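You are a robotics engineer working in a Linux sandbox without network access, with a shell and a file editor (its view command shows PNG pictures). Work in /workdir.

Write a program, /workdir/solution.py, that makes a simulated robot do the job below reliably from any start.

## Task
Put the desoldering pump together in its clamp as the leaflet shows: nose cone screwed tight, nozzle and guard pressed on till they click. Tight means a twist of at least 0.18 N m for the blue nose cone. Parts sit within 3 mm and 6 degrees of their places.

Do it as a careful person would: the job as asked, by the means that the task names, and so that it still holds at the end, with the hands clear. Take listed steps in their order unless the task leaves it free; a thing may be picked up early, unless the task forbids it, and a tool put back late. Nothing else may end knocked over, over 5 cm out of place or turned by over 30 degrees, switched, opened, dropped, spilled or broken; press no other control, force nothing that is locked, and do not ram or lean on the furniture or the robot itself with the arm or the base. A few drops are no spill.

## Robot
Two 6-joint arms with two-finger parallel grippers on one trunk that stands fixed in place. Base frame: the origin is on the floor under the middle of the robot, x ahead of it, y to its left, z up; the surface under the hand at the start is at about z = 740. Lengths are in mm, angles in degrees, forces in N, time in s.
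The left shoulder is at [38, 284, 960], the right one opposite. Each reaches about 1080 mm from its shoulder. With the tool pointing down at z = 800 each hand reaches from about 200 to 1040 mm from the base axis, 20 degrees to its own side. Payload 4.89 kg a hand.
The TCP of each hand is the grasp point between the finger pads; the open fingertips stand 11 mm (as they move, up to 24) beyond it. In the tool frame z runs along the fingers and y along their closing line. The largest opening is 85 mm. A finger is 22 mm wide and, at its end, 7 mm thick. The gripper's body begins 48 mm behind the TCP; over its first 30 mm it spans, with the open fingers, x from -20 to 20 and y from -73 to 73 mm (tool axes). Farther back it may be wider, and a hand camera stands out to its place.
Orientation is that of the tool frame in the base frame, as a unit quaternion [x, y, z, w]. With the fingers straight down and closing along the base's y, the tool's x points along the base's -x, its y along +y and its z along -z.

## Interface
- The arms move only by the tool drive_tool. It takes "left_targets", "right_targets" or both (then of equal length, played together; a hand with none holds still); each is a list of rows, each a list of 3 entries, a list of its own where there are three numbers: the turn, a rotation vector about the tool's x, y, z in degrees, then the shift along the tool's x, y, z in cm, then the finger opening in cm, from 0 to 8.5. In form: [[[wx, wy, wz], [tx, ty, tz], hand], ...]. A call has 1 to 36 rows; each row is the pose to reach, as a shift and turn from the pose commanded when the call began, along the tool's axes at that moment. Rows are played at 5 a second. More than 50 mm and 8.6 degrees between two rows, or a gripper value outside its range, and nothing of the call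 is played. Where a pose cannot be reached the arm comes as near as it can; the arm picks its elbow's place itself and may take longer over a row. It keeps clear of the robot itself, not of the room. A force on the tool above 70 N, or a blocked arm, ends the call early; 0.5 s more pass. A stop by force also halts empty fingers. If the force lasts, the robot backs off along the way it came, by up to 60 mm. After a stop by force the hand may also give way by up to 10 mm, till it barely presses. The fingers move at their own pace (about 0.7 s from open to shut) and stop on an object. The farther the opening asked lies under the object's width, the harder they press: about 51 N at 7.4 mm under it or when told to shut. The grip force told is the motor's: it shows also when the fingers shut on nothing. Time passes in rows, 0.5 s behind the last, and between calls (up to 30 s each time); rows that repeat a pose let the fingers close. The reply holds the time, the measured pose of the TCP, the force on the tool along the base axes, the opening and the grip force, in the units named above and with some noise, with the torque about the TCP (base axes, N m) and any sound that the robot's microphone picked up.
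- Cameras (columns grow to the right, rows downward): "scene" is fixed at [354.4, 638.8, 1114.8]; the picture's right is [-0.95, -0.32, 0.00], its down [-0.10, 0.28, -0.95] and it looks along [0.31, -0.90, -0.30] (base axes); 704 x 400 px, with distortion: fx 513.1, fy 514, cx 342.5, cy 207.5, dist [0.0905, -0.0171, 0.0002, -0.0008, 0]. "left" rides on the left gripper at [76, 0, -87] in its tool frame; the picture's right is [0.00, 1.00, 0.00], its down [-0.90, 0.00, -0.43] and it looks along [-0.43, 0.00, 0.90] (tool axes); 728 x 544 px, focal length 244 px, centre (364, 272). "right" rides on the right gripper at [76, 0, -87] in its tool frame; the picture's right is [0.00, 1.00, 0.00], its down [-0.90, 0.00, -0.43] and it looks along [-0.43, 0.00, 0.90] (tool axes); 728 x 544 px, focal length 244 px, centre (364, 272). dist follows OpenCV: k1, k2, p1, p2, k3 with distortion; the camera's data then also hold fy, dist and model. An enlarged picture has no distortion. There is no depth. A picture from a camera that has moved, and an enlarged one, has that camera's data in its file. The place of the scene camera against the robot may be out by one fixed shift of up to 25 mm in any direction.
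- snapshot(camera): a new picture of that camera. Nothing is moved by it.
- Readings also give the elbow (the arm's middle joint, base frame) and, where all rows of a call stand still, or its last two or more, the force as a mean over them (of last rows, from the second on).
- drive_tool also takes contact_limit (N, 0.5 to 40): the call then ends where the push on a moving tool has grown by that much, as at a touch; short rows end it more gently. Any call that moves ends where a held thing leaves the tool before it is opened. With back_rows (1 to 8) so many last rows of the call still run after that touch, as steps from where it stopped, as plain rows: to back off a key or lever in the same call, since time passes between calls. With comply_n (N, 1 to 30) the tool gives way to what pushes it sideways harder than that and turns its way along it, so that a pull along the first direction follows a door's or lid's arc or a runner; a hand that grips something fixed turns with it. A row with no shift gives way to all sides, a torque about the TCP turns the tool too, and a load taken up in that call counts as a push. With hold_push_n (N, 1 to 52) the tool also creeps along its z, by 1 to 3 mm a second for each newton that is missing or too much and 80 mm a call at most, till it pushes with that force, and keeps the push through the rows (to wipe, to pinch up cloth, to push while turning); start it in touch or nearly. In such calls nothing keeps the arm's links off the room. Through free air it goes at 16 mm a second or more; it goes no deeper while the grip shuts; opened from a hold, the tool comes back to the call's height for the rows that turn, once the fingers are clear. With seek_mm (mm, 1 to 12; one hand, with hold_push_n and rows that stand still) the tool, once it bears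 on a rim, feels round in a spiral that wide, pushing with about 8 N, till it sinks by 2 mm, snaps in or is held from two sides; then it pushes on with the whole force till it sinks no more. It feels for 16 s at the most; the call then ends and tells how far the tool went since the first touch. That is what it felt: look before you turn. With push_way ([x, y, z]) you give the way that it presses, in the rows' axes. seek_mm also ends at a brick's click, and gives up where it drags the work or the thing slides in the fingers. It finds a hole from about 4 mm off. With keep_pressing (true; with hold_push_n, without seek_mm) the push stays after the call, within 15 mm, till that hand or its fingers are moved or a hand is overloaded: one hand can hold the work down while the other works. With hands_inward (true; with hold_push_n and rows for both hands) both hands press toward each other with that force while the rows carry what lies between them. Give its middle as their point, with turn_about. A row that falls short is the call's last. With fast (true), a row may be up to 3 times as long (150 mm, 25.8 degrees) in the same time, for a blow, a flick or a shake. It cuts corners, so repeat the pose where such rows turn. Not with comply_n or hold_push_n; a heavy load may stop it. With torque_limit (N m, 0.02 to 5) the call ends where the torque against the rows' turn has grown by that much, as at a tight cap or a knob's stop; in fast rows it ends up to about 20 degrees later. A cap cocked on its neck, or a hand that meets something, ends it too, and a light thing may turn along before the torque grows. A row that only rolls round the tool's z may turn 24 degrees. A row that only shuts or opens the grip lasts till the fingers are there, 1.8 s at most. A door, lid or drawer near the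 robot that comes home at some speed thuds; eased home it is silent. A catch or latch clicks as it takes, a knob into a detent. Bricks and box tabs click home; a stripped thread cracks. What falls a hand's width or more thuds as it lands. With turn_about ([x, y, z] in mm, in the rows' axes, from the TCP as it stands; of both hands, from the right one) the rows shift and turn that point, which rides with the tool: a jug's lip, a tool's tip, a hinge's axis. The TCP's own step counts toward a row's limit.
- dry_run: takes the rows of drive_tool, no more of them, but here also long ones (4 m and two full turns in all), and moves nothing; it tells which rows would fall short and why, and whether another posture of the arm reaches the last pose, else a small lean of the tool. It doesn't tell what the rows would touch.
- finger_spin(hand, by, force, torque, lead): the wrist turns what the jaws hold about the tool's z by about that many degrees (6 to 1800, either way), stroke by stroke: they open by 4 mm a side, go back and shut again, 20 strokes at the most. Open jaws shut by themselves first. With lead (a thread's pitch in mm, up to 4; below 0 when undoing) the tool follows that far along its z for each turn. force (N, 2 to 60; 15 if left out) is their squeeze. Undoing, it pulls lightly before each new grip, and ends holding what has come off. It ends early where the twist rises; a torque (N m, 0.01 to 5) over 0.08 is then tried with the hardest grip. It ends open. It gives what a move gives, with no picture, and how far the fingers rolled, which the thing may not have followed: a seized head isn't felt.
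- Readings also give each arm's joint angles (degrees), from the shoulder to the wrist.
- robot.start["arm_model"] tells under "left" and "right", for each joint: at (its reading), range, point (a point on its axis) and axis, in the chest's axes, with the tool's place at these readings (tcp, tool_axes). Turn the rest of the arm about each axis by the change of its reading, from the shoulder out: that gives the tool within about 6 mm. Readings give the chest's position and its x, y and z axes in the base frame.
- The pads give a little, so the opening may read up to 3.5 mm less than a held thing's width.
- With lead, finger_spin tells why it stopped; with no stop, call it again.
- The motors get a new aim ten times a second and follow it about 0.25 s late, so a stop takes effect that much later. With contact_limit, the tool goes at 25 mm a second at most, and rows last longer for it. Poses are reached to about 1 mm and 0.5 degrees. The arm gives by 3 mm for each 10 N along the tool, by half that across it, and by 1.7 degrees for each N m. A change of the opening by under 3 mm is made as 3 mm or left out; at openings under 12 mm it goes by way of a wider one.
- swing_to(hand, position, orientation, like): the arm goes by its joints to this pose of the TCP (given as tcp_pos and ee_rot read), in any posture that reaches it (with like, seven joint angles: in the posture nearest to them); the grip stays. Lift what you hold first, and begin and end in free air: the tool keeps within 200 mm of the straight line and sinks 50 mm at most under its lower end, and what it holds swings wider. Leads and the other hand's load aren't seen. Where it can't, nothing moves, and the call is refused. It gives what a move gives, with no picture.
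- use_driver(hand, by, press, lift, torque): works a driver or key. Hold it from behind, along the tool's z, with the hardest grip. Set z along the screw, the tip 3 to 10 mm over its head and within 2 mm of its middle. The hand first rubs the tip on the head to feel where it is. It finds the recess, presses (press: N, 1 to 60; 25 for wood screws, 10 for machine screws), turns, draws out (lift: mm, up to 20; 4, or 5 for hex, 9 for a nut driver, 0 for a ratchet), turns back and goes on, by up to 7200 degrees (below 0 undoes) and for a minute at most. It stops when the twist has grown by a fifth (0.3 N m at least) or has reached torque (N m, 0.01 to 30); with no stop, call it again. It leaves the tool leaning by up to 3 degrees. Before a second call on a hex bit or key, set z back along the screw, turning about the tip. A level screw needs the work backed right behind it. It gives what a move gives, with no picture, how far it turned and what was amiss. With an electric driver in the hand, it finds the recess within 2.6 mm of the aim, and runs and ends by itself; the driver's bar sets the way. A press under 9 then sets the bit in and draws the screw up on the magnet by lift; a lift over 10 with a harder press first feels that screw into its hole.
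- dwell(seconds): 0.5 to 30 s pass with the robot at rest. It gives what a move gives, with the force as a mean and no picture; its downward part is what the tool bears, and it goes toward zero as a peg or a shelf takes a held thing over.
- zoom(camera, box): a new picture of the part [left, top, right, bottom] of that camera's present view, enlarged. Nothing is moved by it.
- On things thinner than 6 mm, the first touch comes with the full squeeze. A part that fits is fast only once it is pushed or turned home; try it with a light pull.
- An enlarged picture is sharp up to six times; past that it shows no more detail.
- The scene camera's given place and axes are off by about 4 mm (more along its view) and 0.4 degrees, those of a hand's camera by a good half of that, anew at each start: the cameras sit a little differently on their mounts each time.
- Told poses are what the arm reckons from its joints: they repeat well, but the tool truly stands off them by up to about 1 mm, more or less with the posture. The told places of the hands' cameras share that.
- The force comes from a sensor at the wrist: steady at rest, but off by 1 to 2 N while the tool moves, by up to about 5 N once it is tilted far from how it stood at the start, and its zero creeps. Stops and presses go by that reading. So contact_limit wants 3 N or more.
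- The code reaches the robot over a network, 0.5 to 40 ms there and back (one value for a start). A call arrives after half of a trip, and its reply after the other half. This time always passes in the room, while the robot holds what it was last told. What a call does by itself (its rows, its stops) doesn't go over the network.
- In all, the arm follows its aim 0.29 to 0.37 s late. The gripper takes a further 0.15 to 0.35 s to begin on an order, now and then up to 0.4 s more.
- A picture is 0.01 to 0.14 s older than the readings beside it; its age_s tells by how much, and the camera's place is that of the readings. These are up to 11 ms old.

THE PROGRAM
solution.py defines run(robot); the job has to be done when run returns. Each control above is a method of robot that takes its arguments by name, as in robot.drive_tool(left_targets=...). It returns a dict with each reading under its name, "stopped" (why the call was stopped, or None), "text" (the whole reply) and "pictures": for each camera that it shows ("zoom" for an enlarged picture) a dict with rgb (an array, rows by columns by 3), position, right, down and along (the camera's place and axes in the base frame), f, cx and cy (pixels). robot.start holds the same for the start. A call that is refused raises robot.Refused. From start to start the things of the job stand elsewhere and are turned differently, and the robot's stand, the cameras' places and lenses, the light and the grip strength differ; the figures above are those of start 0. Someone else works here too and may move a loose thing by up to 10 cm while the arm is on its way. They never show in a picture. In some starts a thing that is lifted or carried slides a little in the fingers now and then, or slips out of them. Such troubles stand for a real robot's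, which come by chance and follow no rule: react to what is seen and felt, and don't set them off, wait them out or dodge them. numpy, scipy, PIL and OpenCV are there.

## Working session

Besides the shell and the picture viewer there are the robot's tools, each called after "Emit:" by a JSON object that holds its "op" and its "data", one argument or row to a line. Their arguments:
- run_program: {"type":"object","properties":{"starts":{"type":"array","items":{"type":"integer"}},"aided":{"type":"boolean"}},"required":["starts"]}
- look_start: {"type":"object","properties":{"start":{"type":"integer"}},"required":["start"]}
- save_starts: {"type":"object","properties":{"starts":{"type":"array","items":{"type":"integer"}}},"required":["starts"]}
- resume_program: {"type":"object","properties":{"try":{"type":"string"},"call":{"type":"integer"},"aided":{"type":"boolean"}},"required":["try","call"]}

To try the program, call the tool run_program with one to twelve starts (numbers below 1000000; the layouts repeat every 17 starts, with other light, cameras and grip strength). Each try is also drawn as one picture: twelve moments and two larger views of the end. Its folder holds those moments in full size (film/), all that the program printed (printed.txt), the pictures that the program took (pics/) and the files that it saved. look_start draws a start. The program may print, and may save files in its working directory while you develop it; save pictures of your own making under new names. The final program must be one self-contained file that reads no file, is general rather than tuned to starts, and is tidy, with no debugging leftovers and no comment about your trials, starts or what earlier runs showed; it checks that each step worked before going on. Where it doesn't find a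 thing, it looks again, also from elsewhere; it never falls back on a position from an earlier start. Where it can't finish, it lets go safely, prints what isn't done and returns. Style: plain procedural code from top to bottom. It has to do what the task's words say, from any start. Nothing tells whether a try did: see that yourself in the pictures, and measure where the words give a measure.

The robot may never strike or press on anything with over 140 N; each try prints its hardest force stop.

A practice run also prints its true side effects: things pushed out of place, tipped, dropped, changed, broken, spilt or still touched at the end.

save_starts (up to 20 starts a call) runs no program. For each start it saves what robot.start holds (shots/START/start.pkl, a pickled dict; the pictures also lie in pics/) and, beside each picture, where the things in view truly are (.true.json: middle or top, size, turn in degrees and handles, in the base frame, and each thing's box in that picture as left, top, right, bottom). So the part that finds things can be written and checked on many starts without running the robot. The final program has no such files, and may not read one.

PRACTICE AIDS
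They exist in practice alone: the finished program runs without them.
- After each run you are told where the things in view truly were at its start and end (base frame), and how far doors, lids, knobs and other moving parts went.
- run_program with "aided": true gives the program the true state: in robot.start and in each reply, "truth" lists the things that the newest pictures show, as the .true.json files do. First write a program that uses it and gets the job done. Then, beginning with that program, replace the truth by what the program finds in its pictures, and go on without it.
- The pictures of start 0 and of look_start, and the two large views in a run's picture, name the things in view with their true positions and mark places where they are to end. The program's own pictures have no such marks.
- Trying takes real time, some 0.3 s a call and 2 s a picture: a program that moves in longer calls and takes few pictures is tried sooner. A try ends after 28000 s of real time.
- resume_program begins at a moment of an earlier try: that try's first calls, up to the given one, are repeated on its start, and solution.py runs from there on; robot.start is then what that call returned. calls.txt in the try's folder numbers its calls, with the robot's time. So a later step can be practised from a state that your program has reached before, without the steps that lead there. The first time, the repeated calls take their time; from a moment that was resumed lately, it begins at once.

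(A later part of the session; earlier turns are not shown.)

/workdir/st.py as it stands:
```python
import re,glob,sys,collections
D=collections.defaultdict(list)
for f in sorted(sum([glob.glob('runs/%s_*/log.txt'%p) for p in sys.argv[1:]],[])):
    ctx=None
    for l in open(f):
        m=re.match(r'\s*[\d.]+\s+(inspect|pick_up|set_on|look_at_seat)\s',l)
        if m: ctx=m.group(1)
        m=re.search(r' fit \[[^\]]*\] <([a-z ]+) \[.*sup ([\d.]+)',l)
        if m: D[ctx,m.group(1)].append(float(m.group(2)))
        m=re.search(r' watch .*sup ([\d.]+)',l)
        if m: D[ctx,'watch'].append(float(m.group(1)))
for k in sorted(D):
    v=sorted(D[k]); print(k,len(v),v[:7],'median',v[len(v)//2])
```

Emit:
{"op": "run_program", "data": {
  "starts": [85,86,87,88,89,90,91,92,93,94,95,96]
}}

```text
start 85: the program ran to its end; ended at 702 s after 332 calls; force stops 0; side effects: none; picture: runs/025_start85/film.png
truly, at the start (base frame, mm): clamped pump barrel middle [634.0, -42.0, 813.0], turned 70.0 degrees; long steel spring middle [664.0, 172.0, 796.0], turned -101.0 degrees; orange piston middle [651.0, 103.0, 775.0], turned -101.0 degrees; black piston seal middle [603.0, 184.0, 762.0], turned -101.0 degrees; red fibre gasket middle [590.0, 115.0, 760.0], turned -101.0 degrees; blue nose cone middle [664.0, -181.0, 772.0], turned -33.0 degrees; white nozzle middle [644.0, -279.0, 756.0], turned -169.0 degrees; yellow nozzle guard middle [615.0, -232.0, 759.0], turned 86.0 degrees; nozzle rest middle [624.0, -233.0, 751.0], turned -80.0 degrees; piston rest middle [628.0, 143.0, 755.0], turned -101.0 degrees; blue work t-shirt middle [752.0, 356.0, 783.0], its own corners (two of the hem, then the upper outer ends) [[870.0, 288.0, 742.0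], [759.0, 358.0, 741.0], [783.0, 487.0, 741.0], [761.0, 244.0, 741.0]], the middle of its top edge [635.0, 389.0, 743.0], 14% lying open; desoldering pump leaflet middle [861.0, -41.0, 873.0], turned -96.0 degrees
truly, at the end (base frame, mm): clamped pump barrel middle [634.0, -42.0, 813.0], turned 70.0 degrees; long steel spring middle [634.0, -41.0, 826.0], turned -139.0 degrees; orange piston middle [634.0, -42.0, 878.0], turned -119.0 degrees; black piston seal middle [634.0, -42.0, 890.0], turned -134.0 degrees; red fibre gasket middle [634.0, -42.0, 877.0], turned -89.0 degrees; blue nose cone middle [634.0, -42.0, 901.0], turned -9.0 degrees; white nozzle middle [634.0, -42.0, 930.0], turned -128.0 degrees; yellow nozzle guard middle [634.0, -42.0, 937.0], turned -124.0 degrees; nozzle rest middle [624.0, -232.0, 751.0], turned -80.0 degrees; piston rest middle [628.0, 143.0, 755.0], turned -101.0 degrees; blue work t-shirt middle [752.0, 356.0, 783.0], its own corners (two of the hem, then the upper outer ends) [[870.0, 288.0, 742.0], [759.0, 358.0, 741.0], [783.0, 487.0, 741.0], [761.0, 244.0, 741.0]], the middle of its top edge [635.0, 389.0, 743.0], 14% lying open
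The pump is together.

start 86: the program ran to its end; ended at 783 s after 355 calls; force stops 0; side effects: none; picture: runs/025_start86/film.png
truly, at the start (base frame, mm): clamped pump barrel middle [631.0, -16.0, 813.0], turned -98.0 degrees; long steel spring middle [697.0, 215.0, 796.0], turned -97.0 degrees; orange piston middle [689.0, 146.0, 775.0], turned -97.0 degrees; black piston seal middle [636.0, 223.0, 762.0], turned -97.0 degrees; red fibre gasket middle [627.0, 153.0, 760.0], turned -97.0 degrees; blue nose cone middle [706.0, -200.0, 772.0], turned 74.0 degrees; white nozzle middle [654.0, -153.0, 756.0], turned -22.0 degrees; yellow nozzle guard middle [631.0, -216.0, 763.0], turned -92.0 degrees; nozzle rest middle [664.0, -183.0, 751.0], turned -92.0 degrees; piston rest middle [663.0, 184.0, 755.0], turned -97.0 degrees; desoldering pump leaflet middle [893.0, -9.0, 873.0], turned -79.0 degrees
truly, at the end (base frame, mm): clamped pump barrel middle [631.0, -16.0, 813.0], turned -98.0 degrees; long steel spring middle [631.0, -16.0, 826.0], turned -132.0 degrees; orange piston middle [631.0, -16.0, 878.0], turned -115.0 degrees; black piston seal middle [631.0, -16.0, 889.0], turned -145.0 degrees; red fibre gasket middle [631.0, -16.0, 877.0], turned -55.0 degrees; blue nose cone middle [631.0, -16.0, 901.0], turned 96.0 degrees; white nozzle middle [631.0, -16.0, 930.0], turned -155.0 degrees; yellow nozzle guard middle [631.0, -16.0, 937.0], turned -68.0 degrees; piston rest middle [663.0, 184.0, 755.0], turned -97.0 degrees; nozzle rest middle [664.0, -183.0, 751.0], turned -92.0 degrees
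The pump is together.

start 87: the program ran to its end; ended at 739 s after 346 calls; force stops 0; side effects: none; picture: runs/025_start87/film.png
truly, at the start (base frame, mm): clamped pump barrel middle [712.0, 88.0, 813.0], turned -72.0 degrees; long steel spring middle [716.0, 288.0, 796.0], turned -82.0 degrees; orange piston middle [727.0, 219.0, 775.0], turned -82.0 degrees; black piston seal middle [655.0, 279.0, 762.0], turned -82.0 degrees; red fibre gasket middle [665.0, 209.0, 760.0], turned -82.0 degrees; blue nose cone middle [743.0, -136.0, 772.0], turned 141.0 degrees; white nozzle middle [761.0, -68.0, 756.0], turned -123.0 degrees; yellow nozzle guard middle [795.0, -58.0, 759.0], turned -150.0 degrees; piston rest middle [692.0, 249.0, 755.0], turned -82.0 degrees; nozzle rest middle [757.0, -112.0, 751.0], turned -83.0 degrees; blue work t-shirt middle [755.0, 493.0, 783.0], its own corners (two of the hem, then the upper outer ends) [[885.0, 453.0, 742.0], [761.0, 497.0, 741.0], [757.0, 628.0, 741.0], [789.0, 386.0, 741.0]], the middle of its top edge [634.0, 500.0, 743.0], 14% lying open
truly, at the end (base frame, mm): clamped pump barrel middle [646.0, 46.0, 813.0], turned -67.0 degrees; long steel spring middle [646.0, 46.0, 826.0], turned -98.0 degrees; orange piston middle [646.0, 46.0, 878.0], turned -108.0 degrees; black piston seal middle [646.0, 46.0, 890.0], turned -108.0 degrees; red fibre gasket middle [646.0, 46.0, 877.0], turned -124.0 degrees; blue nose cone middle [646.0, 46.0, 901.0], turned 162.0 degrees; white nozzle middle [646.0, 46.0, 930.0], turned -128.0 degrees; yellow nozzle guard middle [646.0, 45.0, 937.0], turned -155.0 degrees; piston rest middle [692.0, 249.0, 755.0], turned -82.0 degrees
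left: the barrel is not where it was
The pump is together.

start 88: the program ran to its end; ended at 700 s after 325 calls; force stops 0; side effects: none; picture: runs/025_start88/film.png
truly, at the start (base frame, mm): clamped pump barrel middle [662.0, -14.0, 813.0], turned 127.0 degrees; long steel spring middle [700.0, 226.0, 796.0], turned -85.0 degrees; orange piston middle [706.0, 156.0, 775.0], turned -85.0 degrees; black piston seal middle [638.0, 221.0, 762.0], turned -85.0 degrees; red fibre gasket middle [644.0, 151.0, 760.0], turned -85.0 degrees; blue nose cone middle [724.0, -206.0, 772.0], turned -88.0 degrees; white nozzle middle [663.0, -174.0, 769.0], turned -88.0 degrees; yellow nozzle guard middle [731.0, -162.0, 759.0], turned -84.0 degrees; nozzle rest middle [696.0, -207.0, 751.0], turned -88.0 degrees; piston rest middle [673.0, 188.0, 755.0], turned -85.0 degrees; blue work t-shirt middle [790.0, 405.0, 783.0], its own corners (two of the hem, then the upper outer ends) [[911.0, 342.0, 742.0], [797.0, 407.0, 741.0], [815.0, 537.0, 741.0], [805.0, 293.0, 741.0]], the middle of its top edge [672.0, 432.0, 743.0], 14% lying open; desoldering pump leaflet middle [914.0, 32.0, 873.0], turned -94.0 degrees
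truly, at the end (base frame, mm): clamped pump barrel middle [663.0, -14.0, 813.0], turned 127.0 degrees; long steel spring middle [663.0, -15.0, 826.0], turned -110.0 degrees; orange piston middle [663.0, -14.0, 878.0], turned -102.0 degrees; black piston seal middle [663.0, -14.0, 890.0], turned -117.0 degrees; red fibre gasket middle [663.0, -14.0, 877.0], turned -96.0 degrees; blue nose cone middle [663.0, -14.0, 901.0], turned -80.0 degrees; white nozzle middle [662.0, -14.0, 930.0], turned -64.0 degrees; yellow nozzle guard middle [662.0, -14.0, 937.0], turned -160.0 degrees; piston rest middle [673.0, 189.0, 755.0], turned -85.0 degrees; nozzle rest middle [696.0, -207.0, 751.0], turned -88.0 degrees
The pump is together.

start 89: the program ran to its end; ended at 715 s after 335 calls; force stops 0; side effects: none; picture: runs/025_start89/film.png
truly, at the start (base frame, mm): clamped pump barrel middle [633.0, -99.0, 813.0], turned -97.0 degrees; long steel spring middle [745.0, 129.0, 796.0], turned -94.0 degrees; orange piston middle [740.0, 59.0, 775.0], turned -94.0 degrees; black piston seal middle [683.0, 133.0, 762.0], turned -94.0 degrees; red fibre gasket middle [678.0, 63.0, 760.0], turned -94.0 degrees; blue nose cone middle [672.0, -312.0, 772.0], turned 81.0 degrees; white nozzle middle [638.0, -247.0, 769.0], turned -104.0 degrees; yellow nozzle guard middle [621.0, -315.0, 763.0], turned -104.0 degrees; nozzle rest middle [660.0, -289.0, 751.0], turned -104.0 degrees; piston rest middle [713.0, 96.0, 755.0], turned -94.0 degrees; desoldering pump leaflet middle [942.0, -114.0, 873.0], turned -100.0 degrees
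truly, at the end (base frame, mm): clamped pump barrel middle [633.0, -99.0, 813.0], turned -97.0 degrees; long steel spring middle [633.0, -99.0, 826.0], turned -108.0 degrees; orange piston middle [633.0, -99.0, 878.0], turned -118.0 degrees; black piston seal middle [633.0, -99.0, 890.0], turned -117.0 degrees; red fibre gasket middle [633.0, -99.0, 877.0], turned -165.0 degrees; blue nose cone middle [633.0, -99.0, 901.0], turned 111.0 degrees; white nozzle middle [633.0, -99.0, 930.0], turned -70.0 degrees; yellow nozzle guard middle [633.0, -99.0, 937.0], turned -71.0 degrees; nozzle rest middle [660.0, -289.0, 751.0], turned -104.0 degrees
The pump is together.

start 90: the program ran to its end; ended at 845 s after 389 calls; force stops 0; side effects: none; picture: runs/025_start90/film.png
truly, at the start (base frame, mm): clamped pump barrel middle [648.0, 63.0, 813.0], turned 169.0 degrees; long steel spring middle [661.0, 287.0, 796.0], turned -82.0 degrees; orange piston middle [671.0, 218.0, 775.0], turned -82.0 degrees; black piston seal middle [600.0, 279.0, 762.0], turned -82.0 degrees; red fibre gasket middle [609.0, 209.0, 760.0], turned -82.0 degrees; blue nose cone middle [744.0, -83.0, 772.0], turned -163.0 degrees; white nozzle middle [751.0, -148.0, 756.0], turned 145.0 degrees; yellow nozzle guard middle [691.0, -144.0, 759.0], turned -9.0 degrees; piston rest middle [636.0, 248.0, 755.0], turned -82.0 degrees; blue work t-shirt middle [729.0, 498.0, 783.0], its own corners (two of the hem, then the upper outer ends) [[857.0, 451.0, 742.0], [736.0, 501.0, 741.0], [739.0, 632.0, 741.0], [757.0, 389.0, 741.0]], the middle of its top edge [609.0, 511.0, 743.0], 14% lying open; nozzle rest middle [706.0, -127.0, 751.0], turned -78.0 degrees
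truly, at the end (base frame, mm): clamped pump barrel middle [648.0, 64.0, 813.0], turned 169.0 degrees; long steel spring middle [649.0, 63.0, 826.0], turned -98.0 degrees; orange piston middle [648.0, 63.0, 878.0], turned -109.0 degrees; black piston seal middle [648.0, 64.0, 889.0], turned -108.0 degrees; red fibre gasket middle [648.0, 64.0, 877.0], turned -139.0 degrees; blue nose cone middle [648.0, 64.0, 901.0], turned -135.0 degrees; white nozzle middle [648.0, 64.0, 930.0], turned -121.0 degrees; yellow nozzle guard middle [648.0, 64.0, 937.0], turned -162.0 degrees; piston rest middle [636.0, 248.0, 755.0], turned -82.0 degrees; blue work t-shirt middle [729.0, 498.0, 783.0], its own corners (two of the hem, then the upper outer ends) [[857.0, 451.0, 742.0], [736.0, 501.0, 741.0], [739.0, 632.0, 741.0], [757.0, 389.0, 741.0]], the middle of its top edge [609.0, 511.0, 743.0], 14% lying open; nozzle rest middle [706.0, -127.0, 751.0], turned -78.0 degrees
nozzle: the nozzle does not go home
The pump is together.

start 91: the program ran to its end; ended at 718 s after 331 calls; force stops 0; side effects: none; picture: runs/025_start91/film.png
truly, at the start (base frame, mm): clamped pump barrel middle [812.0, 49.0, 813.0], turned -6.0 degrees; long steel spring middle [778.0, 262.0, 796.0], turned -77.0 degrees; orange piston middle [794.0, 194.0, 775.0], turned -77.0 degrees; black piston seal middle [718.0, 248.0, 762.0], turned -77.0 degrees; red fibre gasket middle [733.0, 180.0, 760.0], turned -77.0 degrees; blue nose cone middle [881.0, -148.0, 772.0], turned -94.0 degrees; white nozzle middle [803.0, -184.0, 756.0], turned -18.0 degrees; yellow nozzle guard middle [825.0, -146.0, 759.0], turned 19.0 degrees; piston rest middle [757.0, 221.0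, 755.0], turned -77.0 degrees; nozzle rest middle [853.0, -147.0, 751.0], turned -94.0 degrees
truly, at the end (base frame, mm): clamped pump barrel middle [812.0, 49.0, 813.0], turned -6.0 degrees; long steel spring middle [812.0, 49.0, 826.0], turned -91.0 degrees; orange piston middle [812.0, 49.0, 878.0], turned -98.0 degrees; black piston seal middle [812.0, 49.0, 890.0], turned -98.0 degrees; red fibre gasket middle [812.0, 49.0, 877.0], turned -97.0 degrees; blue nose cone middle [812.0, 49.0, 901.0], turned -77.0 degrees; white nozzle middle [812.0, 49.0, 930.0], turned -167.0 degrees; yellow nozzle guard middle [812.0, 49.0, 937.0], turned -162.0 degrees; piston rest middle [757.0, 221.0, 755.0], turned -77.0 degrees; blue work t-shirt middle [822.0, 462.0, 783.0], its own corners (two of the hem, then the upper outer ends) [[953.0, 424.0, 742.0], [828.0, 465.0, 741.0], [821.0, 596.0, 741.0], [857.0, 356.0, 741.0]], the middle of its top edge [701.0, 466.0, 743.0], 14% lying open
The pump is together.

start 92: the program ran to its end; ended at 773 s after 353 calls; force stops 0; side effects: none; picture: runs/025_start92/film.png
truly, at the start (base frame, mm): clamped pump barrel middle [610.0, -6.0, 813.0], turned 156.0 degrees; long steel spring middle [657.0, 218.0, 796.0], turned -97.0 degrees; orange piston middle [648.0, 149.0, 775.0], turned -97.0 degrees; black piston seal middle [596.0, 226.0, 762.0], turned -97.0 degrees; red fibre gasket middle [587.0, 157.0, 760.0], turned -97.0 degrees; blue nose cone middle [641.0, -230.0, 772.0], turned -112.0 degrees; white nozzle middle [583.0, -143.0, 756.0], turned -31.0 degrees; yellow nozzle guard middle [588.0, -230.0, 763.0], turned -95.0 degrees; blue work t-shirt middle [762.0, 399.0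, 783.0], its own corners (two of the hem, then the upper outer ends) [[879.0, 328.0, 742.0], [769.0, 401.0, 741.0], [796.0, 529.0, 741.0], [769.0, 287.0, 741.0]], the middle of its top edge [646.0, 434.0, 743.0], 14% lying open; nozzle rest middle [623.0, -198.0, 751.0], turned -95.0 degrees; piston rest middle [623.0, 187.0, 755.0], turned -97.0 degrees; desoldering pump leaflet middle [858.0, -65.0, 873.0], turned -88.0 degrees
truly, at the end (base frame, mm): clamped pump barrel middle [610.0, -6.0, 813.0], turned 156.0 degrees; long steel spring middle [610.0, -5.0, 826.0], turned -135.0 degrees; orange piston middle [610.0, -6.0, 878.0], turned -115.0 degrees; black piston seal middle [610.0, -5.0, 890.0], turned -131.0 degrees; red fibre gasket middle [610.0, -5.0, 877.0], turned -116.0 degrees; blue nose cone middle [610.0, -6.0, 901.0], turned -89.0 degrees; white nozzle middle [610.0, -6.0, 930.0], turned -174.0 degrees; yellow nozzle guard middle [610.0, -6.0, 937.0], turned -71.0 degrees; nozzle rest middle [623.0, -198.0, 751.0], turned -95.0 degrees; piston rest middle [623.0, 187.0, 755.0], turned -97.0 degrees
nose cone: the nose cone is not where it was
The pump is together.

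start 93: the program ran to its end; ended at 763 s after 350 calls; force stops 0; side effects: none; picture: runs/025_start93/film.png
truly, at the start (base frame, mm): clamped pump barrel middle [676.0, -88.0, 813.0], turned -95.0 degrees; long steel spring middle [746.0, 153.0, 796.0], turned -86.0 degrees; orange piston middle [722.0, 147.0, 762.0], turned 28.0 degrees; black piston seal middle [684.0, 148.0, 762.0], turned -86.0 degrees; red fibre gasket middle [689.0, 78.0, 760.0], turned -86.0 degrees; blue nose cone middle [718.0, -283.0, 772.0], turned -32.0 degrees; white nozzle middle [694.0, -240.0, 769.0], turned -133.0 degrees; yellow nozzle guard middle [646.0, -290.0, 763.0], turned -133.0 degrees; nozzle rest middle [693.0, -287.0, 751.0], turned -133.0 degrees; piston rest middle [719.0, 115.0, 755.0], turned -86.0 degrees
truly, at the end (base frame, mm): clamped pump barrel middle [676.0, -88.0, 813.0], turned -95.0 degrees; long steel spring middle [676.0, -89.0, 826.0], turned -111.0 degrees; orange piston middle [676.0, -89.0, 878.0], turned 149.0 degrees; black piston seal middle [676.0, -89.0, 889.0], turned -109.0 degrees; red fibre gasket middle [676.0, -88.0, 877.0], turned -121.0 degrees; blue nose cone middle [676.0, -88.0, 901.0], turned -1.0 degrees; white nozzle middle [676.0, -89.0, 930.0], turned -106.0 degrees; yellow nozzle guard middle [676.0, -89.0, 937.0], turned -100.0 degrees; nozzle rest middle [693.0, -287.0, 751.0], turned -133.0 degrees; piston rest middle [719.0, 115.0, 755.0], turned -86.0 degrees
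nozzle: the right hand was stopped on its way: stopped in row 5 (right hand): the held thing left the tool; the commanded pose is now the measured one
The pump is together.

start 94: the program ran to its end; ended at 993 s after 448 calls; force stops 0; side effects: none; picture: runs/025_start94/film.png
truly, at the start (base frame, mm): clamped pump barrel middle [626.0, 98.0, 813.0], turned -147.0 degrees; long steel spring middle [649.0, 333.0, 796.0], turned -84.0 degrees; orange piston middle [694.0, 187.0, 752.0], turned -160.0 degrees; black piston seal middle [587.0, 326.0, 762.0], turned -84.0 degrees; red fibre gasket middle [595.0, 256.0, 760.0], turned -84.0 degrees; blue nose cone middle [679.0, -108.0, 772.0], turned 110.0 degrees; white nozzle middle [667.0, -57.0, 756.0], turned 13.0 degrees; yellow nozzle guard middle [672.0, -19.0, 759.0], turned -164.0 degrees; piston rest middle [623.0, 295.0, 755.0], turned -84.0 degrees; blue work t-shirt middle [722.0, 535.0, 783.0], its own corners (two of the hem, then the upper outer ends) [[847.0, 482.0, 742.0], [728.0, 538.0, 741.0], [737.0, 669.0, 741.0], [744.0, 425.0, 741.0]], the middle of its top edge [602.0, 554.0, 743.0], 14% lying open; nozzle rest middle [679.0, -62.0, 751.0], turned -83.0 degrees
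truly, at the end (base frame, mm): clamped pump barrel middle [626.0, 98.0, 813.0], turned -147.0 degrees; long steel spring middle [626.0, 98.0, 826.0], turned 27.0 degrees; orange piston middle [626.0, 98.0, 878.0], turned -151.0 degrees; black piston seal middle [626.0, 98.0, 889.0], turned -122.0 degrees; red fibre gasket middle [626.0, 98.0, 877.0], turned -25.0 degrees; blue nose cone middle [626.0, 98.0, 901.0], turned 139.0 degrees; white nozzle middle [626.0, 98.0, 930.0], turned -123.0 degrees; yellow nozzle guard middle [626.0, 98.0, 937.0], turned -124.0 degrees; piston rest middle [624.0, 294.0, 755.0], turned -84.0 degrees; blue work t-shirt middle [722.0, 535.0, 783.0], its own corners (two of the hem, then the upper outer ends) [[847.0, 482.0, 742.0], [728.0, 538.0, 741.0], [737.0, 669.0, 741.0], [744.0, 425.0, 741.0]], the middle of its top edge [602.0, 554.0, 743.0], 14% lying open; nozzle rest middle [679.0, -62.0, 751.0], turned -83.0 degrees
spring: the left hand was stopped on its way: stopped in row 5 (left hand): the held thing left the tool; the commanded pose is now the measured one
spring: the spring is not to be found
spring: the left hand was stopped on its way: stopped in row 5 (left hand): the held thing left the tool; the commanded pose is now the measured one
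The pump is together.

start 95: the program ran to its end; ended at 743 s after 348 calls; force stops 0; side effects: none; picture: runs/025_start95/film.png
truly, at the start (base frame, mm): clamped pump barrel middle [730.0, -19.0, 813.0], turned 78.0 degrees; long steel spring middle [767.0, 182.0, 796.0], turned -93.0 degrees; orange piston middle [763.0, 112.0, 775.0], turned -93.0 degrees; black piston seal middle [705.0, 185.0, 762.0], turned -93.0 degrees; red fibre gasket middle [701.0, 115.0, 760.0], turned -93.0 degrees; blue nose cone middle [738.0, -235.0, 772.0], turned -114.0 degrees; white nozzle middle [716.0, -176.0, 756.0], turned 22.0 degrees; yellow nozzle guard middle [671.0, -201.0, 759.0], turned 36.0 degrees; nozzle rest middle [713.0, -224.0, 751.0], turned -114.0 degrees; blue work t-shirt middle [865.0, 369.0, 783.0], its own corners (two of the hem, then the upper outer ends) [[979.0, 295.0, 742.0], [871.0, 371.0, 741.0], [903.0, 498.0, 741.0], [868.0, 257.0, 741.0]], the middle of its top edge [750.0, 408.0, 743.0], 14% lying open; piston rest middle [735.0, 148.0, 755.0], turned -93.0 degrees; desoldering pump leaflet middle [982.0, -88.0, 873.0], turned -90.0 degrees
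truly, at the end (base frame, mm): clamped pump barrel middle [730.0, -20.0, 813.0], turned 78.0 degrees; long steel spring middle [730.0, -21.0, 826.0], turned -125.0 degrees; orange piston middle [730.0, -20.0, 878.0], turned -113.0 degrees; black piston seal middle [731.0, -20.0, 889.0], turned -125.0 degrees; red fibre gasket middle [730.0, -20.0, 877.0], turned -114.0 degrees; blue nose cone middle [730.0, -20.0, 901.0], turned -99.0 degrees; white nozzle middle [730.0, -20.0, 930.0], turned -156.0 degrees; yellow nozzle guard middle [730.0, -20.0, 937.0], turned -165.0 degrees; nozzle rest middle [713.0, -224.0, 751.0], turned -114.0 degrees; piston rest middle [735.0, 148.0, 755.0], turned -93.0 degrees
The pump is together.

start 96: the program ran to its end; ended at 764 s after 347 calls; force stops 0; side effects: none; picture: runs/025_start96/film.png
truly, at the start (base frame, mm): clamped pump barrel middle [817.0, -31.0, 813.0], turned -17.0 degrees; long steel spring middle [826.0, 207.0, 796.0], turned -85.0 degrees; orange piston middle [832.0, 137.0, 775.0], turned -85.0 degrees; black piston seal middle [764.0, 202.0, 762.0], turned -85.0 degrees; red fibre gasket middle [770.0, 132.0, 760.0], turned -85.0 degrees; blue nose cone middle [887.0, -142.0, 772.0], turned -93.0 degrees; white nozzle middle [850.0, -174.0, 756.0], turned 122.0 degrees; yellow nozzle guard middle [810.0, -234.0, 759.0], turned 1.0 degrees; nozzle rest middle [852.0, -200.0, 751.0], turned -80.0 degrees; piston rest middle [799.0, 170.0, 755.0], turned -85.0 degrees
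truly, at the end (base frame, mm): clamped pump barrel middle [817.0, -31.0, 813.0], turned -17.0 degrees; long steel spring middle [818.0, -31.0, 826.0], turned -104.0 degrees; orange piston middle [817.0, -31.0, 878.0], turned -111.0 degrees; black piston seal middle [818.0, -31.0, 890.0], turned -111.0 degrees; red fibre gasket middle [818.0, -31.0, 877.0], turned -99.0 degrees; blue nose cone middle [817.0, -31.0, 901.0], turned -77.0 degrees; white nozzle middle [817.0, -31.0, 930.0], turned -168.0 degrees; yellow nozzle guard middle [817.0, -31.0, 937.0], turned -163.0 degrees; piston rest middle [799.0, 170.0, 755.0], turned -85.0 degrees
nozzle: the fingers did not get hold of the nozzle
The pump is together.
```

```bash
cd /workdir && cat lg.sh; W=210 ./lg.sh 025_start90 "STEP fit_part nozzle" "STEP fit_part guard" | head -120
```

```text
#!/bin/bash
# lg.sh run from-pattern [to-pattern]
sed -n "/$2/,/${3:-real }/p" /workdir/runs/$1/log.txt | sed 's/mid \[[^]]*\]//; s/contact_limit/cl/; s/hold_push_n/hp/; s/stopped in row \([0-9]*\) ([a-z]* hand): the force on the tool changed by as much.*/TOUCH\1/; s/stopped in row \([0-9]*\) ([a-z]* hand): the torque grew.*/TORQUE\1/; s/  */ /g' | grep -v "spot_barrel\|^ *[0-9.]* = \(False\|True\|<\|grasp\)" | cut -c1-${W:-200}
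 568.9 STEP fit_part nozzle after call 270
 575.9 survey rim [648.3 63.5 887. ] boards [(0, array([640.5, 250.5]), -82), (1, array([ 704.5, -126.5]), -78)] known ['nozzle', 'guard']
 575.9 pick_up nozzle
 575.9 plan_grasp grasp(right cost 4.1 fit True at [ 748.1 -151.8 776.8] lean 1 pitch 90 hold [-20.4 0. 20.3] open 26)
 584.5 fit [80] <nozzle [ 759.7 -135.6 756.2] tilt 89.6 hd -125> sup 0.77 moved [-0. -0.1 0.1]
 584.5 plan_grasp grasp(right cost 3.3 fit True at [ 748. -152. 776.7] lean 0 pitch 90 hold [-20.4 0. 20.3] open 26)
 585.9 drive r 3 [748.2, -151.5, 811.6] off [ 0. 0.4 -0.1] F [-0.3, 0.2, -0.7] Tz 0.02 op 26.4 0.2 {} 
 589.2 drive r 13 [748.2, -151.6, 776.9] off [0.2 0.4 0.2] F [-0.2, 0.0, -0.4] Tz 0.04 op 26.4 0.1 {'cl': 6} 
 591.0 drive r 3 [748.2, -151.6, 776.8] off [0.1 0.3 0.1] F [0.5, -0.3, -0.7] Tz 0.05 op 12.1 37.0 {} 
 592.8 drive r 6 [748.4, -151.4, 783.7] off [ 0.3 0.4 -0.1] F [0.5, 0.1, -0.8] Tz 0.02 op 12.1 37.6 {'cl': 7} 
 594.7 set_on right nozzle
 606.6 watch [81, 82] rim [648.6 64.2 887. ] moved [0.3 0.7 0. ] sup 0.72
 606.6 fit [81, 82] <nozzle [649.7 64.5 940.9] tilt 0.5 hd 24> sup 0.55 moved [0.6 0.5 0.5]
 606.6 fit [81, 82] <nozzle [649.3 64.3 940.7] tilt 1.1 hd 34> sup 0.55 moved [0.3 0.3 0.3]
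 611.5 drive r 9 [633.8, 50.5, 941.8] off [1.2 0.4 4.6] F [0.7, 5.1, 1.9] Tz -0.43 op 12.1 37.0 {'cl': 4} TOUCH7
 614.0 drive r 9 [633.6, 50.4, 941.6] off [-0.2 -0.1 -0.2] F [0.8, 5.1, 9.3] Tz -0.46 op 12.1 37.1 {'hp': 10} 
 616.5 drive r 9 [633.5, 50.3, 941.4] off [-0.2 -0.2 -0.3] F [1.1, 5.0, 14.9] Tz -0.44 op 12.1 36.8 {'hp': 15} 
 618.5 drive r 3 [633.5, 50.3, 941.4] off [-0.2 -0.1 -0.2] F [0.2, 5.1, 1.3] Tz -0.48 op 26.0 0.1 {} 
 620.6 look_at_seat right nozzle
 632.5 watch [84, 85] rim [648.3 63.2 887. ] moved [-0.3 -1. 0. ] sup 0.75
 632.5 fit [84, 85] <nozzle [649.6 63.8 923.1] tilt 1.8 hd 172> sup 0.81 moved [1.3 0.6 8.1]
 632.5 press <nozzle [649.6 63.8 923.1] tilt 1.8 hd 172>
 634.8 drive r 3 [648.9, 64.5, 1001.7] off [ 0.3 0.6 -0. ] F [0.4, 0.1, -0.8] Tz 0.04 op 0.0 26.5 {} 
 637.0 drive r 8 [649.3, 63.8, 981.5] off [ 0.7 -0.1 -0.2] F [0.3, 0.2, -0.4] Tz 0.02 op 0.0 26.0 {'cl': 5} 
 639.3 drive r 17 [649.1, 63.9, 976.5] off [ 0.5 0. 13.8] F [0.3, 0.0, 0.0] Tz 0.03 op 0.0 33.1 {'cl': 4} TOUCH8
 641.7 drive r 9 [648.6, 63.6, 976.0] off [-0.2 -0.1 -0.5] F [-0.4, -0.2, 9.1] Tz 0.01 op 0.0 33.0 {'hp': 10} 
 644.1 drive r 9 [648.1, 63.4, 975.8] off [ 0.2 0.5 -0.6] F [-1.8, -1.0, 20.0] Tz 0.03 op 0.0 32.8 {'hp': 20} 
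 648.2 drive r 17 [647.4, 63.1, 975.7] off [-0.3 0.3 -0.5] F [-3.3, -2.0, 30.8] Tz 0.02 op 0.0 32.4 {'hp': 30} 
 652.2 drive r 17 [647.9, 63.0, 975.6] off [ 0.5 0.3 -0.4] F [-4.0, -3.0, 38.6] Tz 0.03 op 0.0 33.1 {'hp': 40} 
 656.3 drive r 17 [646.3, 63.1, 975.3] off [-1. 0.5 -0.6] F [-6.9, -3.3, 48.4] Tz 0.03 op 0.0 32.6 {'hp': 50} 
 659.5 = right
 659.5 look_at_seat right nozzle
 661.3 watch [86, 87] rim [648.5 63.4 887. ] moved [0.2 0.2 0. ] sup 0.76
 661.3 fit [86, 87] <nozzle [649.5 64. 922.8] tilt 4.2 hd -157> sup 0.73 moved [1. 0.6 7.8]
 661.3 press <nozzle [649.5 64. 922.8] tilt 4.2 hd -157>
 666.2 drive r 8 [647.3, 63.2, 981.9] off [-0.2 0. 0.5] F [0.6, 0.3, -0.5] Tz 0.05 op 0.0 35.2 {'cl': 5} 
 668.5 drive r 17 [647.1, 63.1, 976.2] off [-0.4 -0.1 13.5] F [0.3, -0.2, 0.3] Tz 0.03 op 0.0 33.5 {'cl': 4} TOUCH9
 670.9 drive r 9 [647.1, 63.3, 975.8] off [ 0.3 0.4 -0.4] F [-0.8, -1.0, 8.7] Tz 0.02 op 0.0 33.3 {'hp': 10} 
 673.4 drive r 9 [647.8, 64.1, 975.7] off [ 0.3 1. -0.4] F [-1.9, -1.2, 20.5] Tz 0.02 op 0.0 33.0 {'hp': 20} 
 677.4 drive r 17 [647.8, 63.6, 975.8] off [ 0.5 0.4 -0.2] F [-3.0, -2.6, 28.8] Tz 0.02 op 0.0 33.3 {'hp': 30} 
 681.4 drive r 17 [647.4, 63.4, 975.6] off [ 0.2 0.3 -0.3] F [-4.9, -3.8, 41.0] Tz 0.03 op 0.0 32.9 {'hp': 40} 
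 685.5 drive r 17 [647.3, 63.2, 975.5] off [ 0.3 0.2 -0.3] F [-5.9, -4.9, 50.6] Tz 0.01 op 0.0 32.6 {'hp': 50} 
 688.8 = right
 688.8 look_at_seat right nozzle
 688.8 watch [88, 89] rim [648.4 63.5 887. ] moved [-0.1 0.1 0. ] sup 0.78
 688.8 fit [88, 89] <nozzle [649.5 64.1 922.7] tilt 3.8 hd -156> sup 0.71 moved [1.1 0.6 7.7]
 688.8 press <nozzle [649.5 64.1 922.7] tilt 3.8 hd -156>
 693.9 drive r 8 [647.5, 62.8, 981.4] off [-0.2 -0.5 0.1] F [0.0, 0.1, -0.4] Tz 0.05 op 0.0 34.7 {'cl': 5} 
 696.1 drive r 17 [647.9, 62.8, 976.1] off [ 0.2 -0.5 13.4] F [0.4, -0.1, 0.4] Tz 0.03 op 0.0 33.2 {'cl': 4} TOUCH8
 698.5 drive r 9 [648.0, 63.4, 975.8] off [ 0.4 0.8 -0.3] F [-0.7, -0.8, 11.1] Tz 0.03 op 0.0 33.2 {'hp': 10} 
 701.0 drive r 9 [648.0, 63.4, 975.7] off [ 0. 0.5 -0.3] F [-1.3, -1.4, 19.8] Tz 0.01 op 0.0 32.7 {'hp': 20} 
 705.0 drive r 17 [647.9, 63.5, 975.5] off [ 0.2 0.6 -0.4] F [-2.5, -2.0, 28.4] Tz 0.02 op 0.0 32.7 {'hp': 30} 
 709.0 drive r 17 [647.4, 63.2, 975.4] off [-0.1 0.4 -0.4] F [-3.9, -3.3, 38.3] Tz 0.01 op 0.0 32.3 {'hp': 40} 
 713.1 drive r 17 [647.3, 62.8, 975.4] off [ 0.1 0.1 -0.3] F [-6.8, -3.0, 49.6] Tz 0.01 op 0.0 33.3 {'hp': 50} 
 716.6 = right
 716.6 look_at_seat right nozzle
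 716.6 watch [90, 91] rim [648.4 63.6 887. ] moved [-0. 0.1 0. ] sup 0.78
 716.6 fit [90, 91] <nozzle [649.5 64.2 922.7] tilt 4.2 hd -150> sup 0.73 moved [1.1 0.6 7.7]
 716.6 press <nozzle [649.5 64.2 922.7] tilt 4.2 hd -150>
 721.8 drive r 8 [647.1, 63.4, 981.1] off [-0.5 0.3 -0.2] F [0.4, 0.0, -0.3] Tz 0.03 op 0.0 34.5 {'cl': 5} 
 724.0 drive r 17 [646.9, 63.7, 976.3] off [-0.7 0.6 13.6] F [0.1, -0.5, 0.1] Tz 0.02 op 0.0 33.0 {'cl': 4} TOUCH8
 726.4 drive r 9 [647.4, 63.6, 975.9] off [ 0.8 0.1 -0.4] F [-1.2, -0.7, 11.0] Tz 0.04 op 0.0 32.6 {'hp': 10} 
 728.9 drive r 9 [647.8, 64.4, 975.8] off [ 0.6 0.5 -0.4] F [-2.4, -1.2, 19.8] Tz 0.04 op 0.0 33.6 {'hp': 20} 
 732.9 drive r 17 [647.1, 64.1, 975.6] off [-0. 0.3 -0.5] F [-3.6, -1.7, 31.0] Tz 0.01 op 0.0 32.9 {'hp': 30} 
 736.9 drive r 17 [646.9, 63.9, 975.5] off [ 0. 0.2 -0.4] F [-5.3, -1.4, 40.3] Tz 0.0 op 0.0 33.4 {'hp': 40} 
 741.0 drive r 17 [646.7, 63.6, 975.3] off [ 0.1 0. -0.5] F [-6.3, -2.3, 50.0] Tz 0.01 op 0.0 33.3 {'hp': 50} 
 744.2 = right
 744.2 PRINT nozzle: the nozzle does not go home
 750.1 survey rim [648.4 63.6 887. ] boards [(0, array([640.5, 250.5]), -82), (1, array([ 704.5, -126.5]), -78)] known ['guard']
 750.1 look_at_seat left nozzle
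 760.1 watch [94, 95] rim [648.6 63.4 887. ] moved [ 0.2 -0.3 0. ] sup 0.72
 760.1 fit [94, 95] <nozzle [649.8 63.2 923.1] tilt 4.0 hd -160> sup 0.71 moved [ 1.2 -0.2 8.1]
 760.1 press <nozzle [649.8 63.2 923.1] tilt 4.0 hd -160>
 765.5 drive l 8 [647.4, 62.6, 981.9] off [-0.4 0.1 0.2] F [-0.7, 0.6, 1.4] Tz -0.02 op 0.0 34.8 {'cl': 5} 
 767.7 drive l 17 [647.7, 62.2, 976.4] off [-0.1 -0.3 13.7] F [-0.6, 0.2, 2.0] Tz 0.01 op 0.0 34.4 {'cl': 4} TOUCH8
 770.1 drive l 9 [647.6, 62.6, 976.1] off [ 0.2 0.2 -0.3] F [-2.2, 0.1, 8.8] Tz 0.0 op 0.0 32.9 {'hp': 10} 
 772.6 drive l 9 [648.3, 62.8, 975.9] off [ 0.6 -0.8 -0.4] F [-3.1, -0.5, 20.6] Tz -0.01 op 0.0 32.8 {'hp': 20} 
 776.6 drive l 17 [647.9, 62.1, 975.7] off [ 0.3 -1.4 -0.5] F [-4.6, -2.1, 30.6] Tz -0.02 op 0.0 32.8 {'hp': 30} 
 780.6 drive l 17 [647.6, 61.1, 975.4] off [-0. -1.2 -0.3] F [-5.8, -4.0, 40.1] Tz -0.03 op 0.0 33.3 {'hp': 40} 
 784.7 drive l 17 [648.9, 63.8, 967.9] off [ 1.6 1.7 -7.7] F [-1.3, 0.6, 35.7] Tz -0.03 op 0.0 32.4 {'hp': 50} HEARD snap
 788.2 = left
 788.2 STEP fit_part guard after call 364
```

```bash
cd /workdir && W=210 ./lg.sh 025_start94 "STEP fit_part spring" "STEP fit_part piston" | head -120; python3 st.py 025
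```

```text
 59.6 STEP fit_part spring after call 42
 65.5 survey rim [625.8 97.8 887. ] boards [(0, array([624.5, 293.5]), -83), (1, array([677.5, -62. ]), -82)] known []
 65.5 inspect spring [1]
 77.2 fit [22, 23] <spring [649.5 332.7 749.7] tilt 0.1 hd 65> sup 0.84 moved [-0.8 1. -0.3]
 77.2 inspect piston [56]
 89.2 fit [24, 25] <piston [683.6 206.6 746.6] tilt 76.9 hd -61> sup 0.67 moved 
 89.2 inspect seal [37]
 103.2 fit [26, 27] <seal [587.6 326.1 757.7] tilt 0.2 hd -49> sup 0.72 moved 
 103.2 inspect gasket [19]
 116.5 fit [28, 29] <gasket [595.4 256.6 757.7] tilt 0.8 hd -136> sup 0.96 moved 
 116.5 inspect nose cone [38]
 130.5 fit [30, 31] <nose cone [ 679.2 -107.8 750.5] tilt 0.8 hd 147> sup 0.68 moved 
 130.5 inspect nozzle [38]
 145.3 fit [32, 33] <nozzle [671. -71.3 756. ] tilt 89.6 hd 103> sup 0.74 moved 
 145.3 inspect guard [20]
 158.3 fit [34, 35] <guard [669. -6. 759.2] tilt 89.9 hd -75> sup 0.91 moved 
 158.3 pick_up spring
 158.3 plan_grasp grasp(left cost 1.5 fit True at [649.5 332.8 854.1] lean 0 pitch 0 hold [ 0. 0. 104.1] open 36)
 167.6 fit [36] <spring [650.3 333.1 750. ] tilt 0.0 hd 118> sup 0.64 moved [ 0.8 0.3 -0. ]
 167.6 plan_grasp grasp(left cost 0.7 fit True at [649.5 332.8 854.1] lean 0 pitch 0 hold [ 0. 0. 104.1] open 36)
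 170.1 drive l 3 [649.3, 333.0, 888.8] off [-0.2 0.2 -0.3] F [-0.1, 0.6, 0.2] Tz 0.01 op 35.3 0.0 {} 
 173.3 drive l 13 [649.5, 332.9, 854.0] off [-0. 0.1 -0.1] F [0.2, 0.5, -0.6] Tz 0.01 op 35.3 0.0 {'cl': 6} 
 175.0 drive l 3 [649.5, 332.9, 854.0] off [-0. 0.1 -0.1] F [-0.4, 0.5, 0.0] Tz 0.01 op 22.0 16.9 {} 
 176.9 drive l 6 [649.5, 332.9, 860.8] off [-0. 0. -0.3] F [-0.1, -0.2, -0.2] Tz -0.01 op 22.0 17.1 {'cl': 7} 
 178.7 set_on left spring
 180.4 drive l 10 [654.1, 240.7, 954.2] off [ 28.3 142.9 -54.8] F [0.0, -0.7, 0.7] Tz 0.0 op 18.9 0.1 {} stopped in row 5 (left hand): the held thing left the tool; the commanded pose is now the 
 180.4 PRINT spring: the left hand was stopped on its way: stopped in row 5 (left hand): the held thing left the tool; the commanded pose is now the measured one
 182.1 drive l 3 [654.3, 240.6, 954.4] off [ 0.2 -0.1 0.2] F [-0.4, -0.7, 0.4] Tz -0.01 op 28.7 0.0 {} 
 186.2 drive l 3 [645.6, 257.7, 1059.8] off [-0.2 -0.1 -0.2] F [-0.4, 0.2, -0.8] Tz -0.03 op 85.0 0.0 {} 
 188.9 survey rim [625.8 97.8 887. ] boards [(0, array([624.5, 293.5]), -83), (1, array([677.5, -62. ]), -82)] known ['piston', 'seal', 'gasket', 'nose cone', 'nozzle', 'guard']
 188.9 inspect spring [1]
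 200.6 fit [39, 40] <spring [650.2 331.7 750. ] tilt 0.0 hd 0> sup 0.00 moved [0. 0. 0.]
 200.6 inspect spring [19]
 212.9 fit [41, 42] <spring [590.7 226.8 775.1] tilt 96.9 hd 50> sup 0.39 moved 
 212.9 fit [41, 42] <spring [590.6 226.9 775.2] tilt 97.0 hd 50> sup 0.39 moved [-0.1 0.1 0.1]
 212.9 inspect spring [19]
 225.7 fit [43, 44] <spring [609.3 78.4 763.2] tilt 6.0 hd -146> sup 0.06 moved 
 225.7 fit [43, 44] <spring [609.6 78.6 763.2] tilt 6.7 hd -146> sup 0.06 moved [0.3 0.2 0. ]
 225.7 inspect spring [19]
 237.1 fit [45, 46] <spring [585. 500.7 763.2] tilt 94.9 hd 74> sup 0.06 moved 
 237.1 fit [45, 46] <spring [584.9 501. 766.4] tilt 97.0 hd 74> sup 0.06 moved [-0.1 0.3 3.1]
 245.2 inspect spring [19]
 253.5 fit [49, 50] <spring [624.4 82.3 763.9] tilt 6.4 hd -168> sup 0.08 moved 
 253.5 fit [49, 50] <spring [625.9 84.2 764.5] tilt 8.8 hd -157> sup 0.07 moved [1.6 1.9 0.6]
 273.8 inspect spring [19]
 285.0 fit [57, 58] <spring [596.3 220.5 767.1] tilt 91.3 hd 59> sup 0.35 moved 
 285.0 fit [57, 58] <spring [593.7 223.7 772.2] tilt 94.6 hd 57> sup 0.38 moved [-2.6 3.2 5.2]
 285.0 inspect spring [19]
 297.4 fit [59, 60] <spring [581.9 356.1 773.1] tilt 88.7 hd -65> sup 0.08 moved 
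 297.4 fit [59, 60] <spring [580.7 355.5 773.4] tilt 89.0 hd -65> sup 0.09 moved [-1.3 -0.6 0.3]
 300.5 drive r 3 [419.6, -171.9, 1060.2] off [-0.4 0.3 0.2] F [0.0, -0.2, 0.1] Tz 0.04 op 85.0 0.1 {} 
 304.9 inspect spring [19]
 310.5 drive r 10 [231.5, -155.6, 1000.1] off [52.8 13.3 25.3] F [-0.1, 0.4, 0.6] Tz 0.03 op 85.0 0.0 {} stopped in row 9 (right hand): the arm was blocked (forearm on something outside); the com 
 310.5 inspect spring [19]
 311.8 drive r 9 [229.3, -153.3, 999.0] off [ 69.5 -53.8 24.2] F [-0.4, 0.3, 0.6] Tz 0.04 op 85.0 0.1 {} stopped in row 3 (right hand): the arm was blocked (forearm on something outside); the com 
 311.8 PRINT spring: the spring is not to be found
 319.2 survey rim [625.8 97.8 887. ] boards [(0, array([624.5, 293.5]), -83), (1, array([677.5, -62. ]), -82)] known ['piston', 'seal', 'gasket', 'nose cone', 'nozzle', 'guard']
 319.2 inspect spring [1]
 331.8 fit [65, 66] <spring [650.2 331.7 750. ] tilt 0.0 hd 0> sup 0.00 moved [0. 0. 0.]
 331.8 inspect spring [19]
 344.6 fit [67, 68] <spring [590.2 227. 775.6] tilt 96.8 hd 49> sup 0.43 moved 
 344.6 fit [67, 68] <spring [590.2 227. 775.6] tilt 96.8 hd 49> sup 0.43 moved [ 0. -0. 0.]
 344.6 pick_up spring
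 344.6 plan_grasp grasp(left cost 3.7 fit True at [590.6 227.4 786.9] lean 3 pitch 80 hold [-15.5 0. 94.3] open 36)
 354.0 fit [69] <spring [590.8 224.7 771.3] tilt 96.8 hd 51> sup 0.41 moved [ 0.6 -2.3 0. ]
 354.0 fit [69] <wide socket [656.7 263.4 750. ] tilt 0.0 hd -173> sup 0.80 moved [-1.6 1.2 -0. ]
 354.0 plan_grasp grasp(left cost 2.9 fit True at [591.1 225.1 786.9] lean 3 pitch 80 hold [-15.5 0. 94.3] open 36)
 359.2 drive l 13 [590.9, 224.7, 786.7] off [-0.2 -0.4 -0.2] F [-0.4, -0.5, -0.1] Tz 0.0 op 35.3 0.0 {'cl': 6} 
 361.3 drive l 3 [590.8, 224.9, 787.1] off [-0.3 -0. 0.3] F [-0.2, -0.9, 1.1] Tz 0.03 op 21.3 21.2 {} 
 363.2 drive l 6 [591.1, 224.7, 793.9] off [ 0.1 -0.2 0. ] F [0.1, -0.1, -0.3] Tz -0.02 op 21.3 21.4 {'cl': 7} 
 365.0 set_on left spring
 367.0 drive l 29 [590.6, 224.6, 994.0] off [-21.6 118.9 -5.7] F [0.4, -0.2, 0.1] Tz -0.02 op 17.8 0.1 {} stopped in row 5 (left hand): the held thing left the tool; the commanded pose is now the 
 367.0 PRINT spring: the left hand was stopped on its way: stopped in row 5 (left hand): the held thing left the tool; the commanded pose is now the measured one
 368.5 drive l 3 [590.6, 224.6, 994.1] off [0. 0. 0.1] F [0.3, -0.4, -0.3] Tz -0.02 op 28.0 0.1 {} 
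 377.8 survey rim [625.8 97.8 887. ] boards [(0, array([624.5, 293.5]), -83), (1, array([677.5, -62. ]), -82)] known ['piston', 'seal', 'nose cone', 'nozzle', 'guard']
 377.8 inspect spring [1]
 389.6 fit [72, 73] <spring [650.2 331.7 750. ] tilt 0.0 hd 0> sup 0.00 moved [0. 0. 0.]
 389.6 inspect spring [19]
 401.2 fit [74, 75] <spring [602. 223. 760.5] tilt 86.6 hd -85> sup 0.71 moved 
 401.2 fit [74, 75] <spring [602. 223. 760.4] tilt 86.6 hd -85> sup 0.71 moved [ 0. 0. -0.]
 401.2 inspect gasket [19]
 411.7 fit [76, 77] <gasket [597.1 247.8 754.2] tilt 13.2 hd -84> sup 0.93 moved 
 411.7 pick_up spring
 411.7 plan_grasp grasp(left cost 4.8 fit True at [601.8 225.7 777.6] lean 13 pitch 80 hold [-17.3 0. 94.6] open 36)
 420.3 fit [78] <spring [603.5 223.1 760.4] tilt 86.6 hd -86> sup 0.43 moved [ 1.5 0. -0. ]
 420.3 plan_grasp grasp(left cost 5.4 fit True at [603.3 225.7 777.6] lean 13 pitch 80 hold [-17.3 0. 94.6] open 36)
 425.6 drive l 13 [603.7, 225.5, 778.1] off [ 0.4 -0.2 0.5] F [-1.1, -0.3, -0.2] Tz 0.03 op 35.3 0.0 {'cl': 6} 
 427.2 drive l 3 [603.7, 225.5, 778.1] off [ 0.3 -0.2 0.4] F [-1.1, -0.5, 0.4] Tz 0.03 op 22.0 16.7 {} 
 429.1 drive l 6 [603.3, 225.7, 784.7] off [-0.2 0.1 -0.1] F [-0.2, -0.7, -0.2] Tz -0.01 op 22.0 17.0 {'cl': 7} 
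 431.0 set_on left spring
 441.1 watch [79, 80] rim [625.8 98. 887. ] moved [-0. 0.2 0. ] sup 0.67
 441.1 fit [79, 80] <spring [626.4 98. 904.6] tilt 0.7 hd 160> sup 0.51 moved [ 1.6 0.5 -0.6]
 441.1 fit [79, 80] <spring [626.1 97.6 905.2] tilt 0.6 hd 145> sup 0.50 moved [ 1.3 0. -0.1]
 446.7 drive l 12 [609.7, 106.2, 973.4] off [-0.1 -0.1 -0.3] F [1.7, 0.2, 0.2] Tz -0.18 op 22.0 17.3 {'cl': 4} 
 453.2 drive l 29 [609.6, 106.7, 904.2] off [-0.2 0.4 -0.5] F [2.2, -0.3, 0.3] Tz -0.16 op 22.0 16.4 {'cl': 4} 
 454.9 drive l 3 [609.6, 106.7, 904.2] off [-0.2 0.3 -0.3] F [2.4, -0.6, 0.3] Tz -0.13 op 36.0 0.1 {} 
 457.0 look_at_seat left spring
 467.8 watch [82, 83] rim [625.8 98.2 887. ] moved [0. 0.2 0. ] sup 0.74
 467.8 fit [82, 83] <spring [625.4 98.3 833.5] tilt 0.9 hd -165> sup 0.13 moved 
 467.8 STEP fit_part piston after call 209
('inspect', 'gasket') 13 [0.67, 0.9, 0.93, 0.94, 0.95, 0.95, 0.95] median 0.95
('inspect', 'guard') 12 [0.49, 0.61, 0.66, 0.73, 0.75, 0.76, 0.87] median 0.87
('inspect', 'nose cone') 13 [0.53, 0.54, 0.57, 0.61, 0.68, 0.68, 0.69] median 0.69
('inspect', 'nozzle') 18 [0.2, 0.56, 0.58, 0.6, 0.6, 0.72, 0.72] median 0.76
('inspect', 'piston') 12 [0.6, 0.62, 0.63, 0.65, 0.67, 0.69, 0.71] median 0.71
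('inspect', 'seal') 12 [0.47, 0.5, 0.5, 0.54, 0.7, 0.71, 0.72] median 0.72
('inspect', 'spring') 31 [0.0, 0.0, 0.0, 0.06, 0.06, 0.06, 0.06] median 0.43
('look_at_seat', 'gasket') 12 [0.91, 0.92, 0.93, 0.94, 0.94, 0.94, 0.94] median 0.94
('look_at_seat', 'nose cone') 24 [0.69, 0.7, 0.72, 0.72, 0.72, 0.73, 0.73] median 0.75
('look_at_seat', 'nozzle') 16 [0.67, 0.7, 0.71, 0.71, 0.73, 0.73, 0.74] median 0.81
('look_at_seat', 'piston') 12 [0.63, 0.64, 0.64, 0.66, 0.66, 0.69, 0.7] median 0.7
('look_at_seat', 'seal') 24 [0.65, 0.72, 0.74, 0.76, 0.77, 0.79, 0.79] median 0.82
('look_at_seat', 'spring') 12 [0.0, 0.0, 0.0, 0.0, 0.01, 0.04, 0.05] median 0.05
('look_at_seat', 'watch') 100 [0.52, 0.52, 0.54, 0.57, 0.57, 0.57, 0.58] median 0.69
('pick_up', 'gasket') 15 [0.73, 0.92, 0.93, 0.93, 0.94, 0.94, 0.94] median 0.94
('pick_up', 'guard') 12 [0.84, 0.85, 0.88, 0.9, 0.91, 0.91, 0.91] median 0.91
('pick_up', 'nose cone') 13 [0.06, 0.66, 0.67, 0.69, 0.7, 0.71, 0.72] median 0.72
('pick_up', 'nozzle') 17 [0.59, 0.6, 0.61, 0.62, 0.65, 0.66, 0.66] median 0.72
('pick_up', 'piston') 12 [0.69, 0.83, 0.86, 0.88, 0.88, 0.89, 0.89] median 0.89
('pick_up', 'seal') 12 [0.59, 0.75, 0.77, 0.8, 0.81, 0.81, 0.82] median 0.82
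('pick_up', 'small socket') 11 [0.28, 0.3, 0.38, 0.59, 0.78, 0.79, 0.79] median 0.79
('pick_up', 'spring') 14 [0.39, 0.41, 0.43, 0.53, 0.62, 0.63, 0.64] median 0.66
('pick_up', 'wide socket') 1 [0.8] median 0.8
('set_on', 'gasket') 24 [0.94, 0.94, 0.94, 0.94, 0.95, 0.95, 0.95] median 0.96
('set_on', 'guard') 24 [0.63, 0.66, 0.68, 0.69, 0.69, 0.7, 0.7] median 0.77
('set_on', 'nose cone') 24 [0.71, 0.72, 0.73, 0.73, 0.74, 0.75, 0.75] median 0.76
('set_on', 'nozzle') 24 [0.34, 0.37, 0.4, 0.41, 0.44, 0.46, 0.47] median 0.55
('set_on', 'piston') 24 [0.46, 0.51, 0.51, 0.51, 0.52, 0.52, 0.54] median 0.56
('set_on', 'seal') 24 [0.45, 0.45, 0.48, 0.48, 0.49, 0.52, 0.54] median 0.59
('set_on', 'spring') 24 [0.5, 0.51, 0.6, 0.61, 0.62, 0.62, 0.63] median 0.65
('set_on', 'watch') 84 [0.44, 0.47, 0.54, 0.54, 0.57, 0.57, 0.58] median 0.7
```

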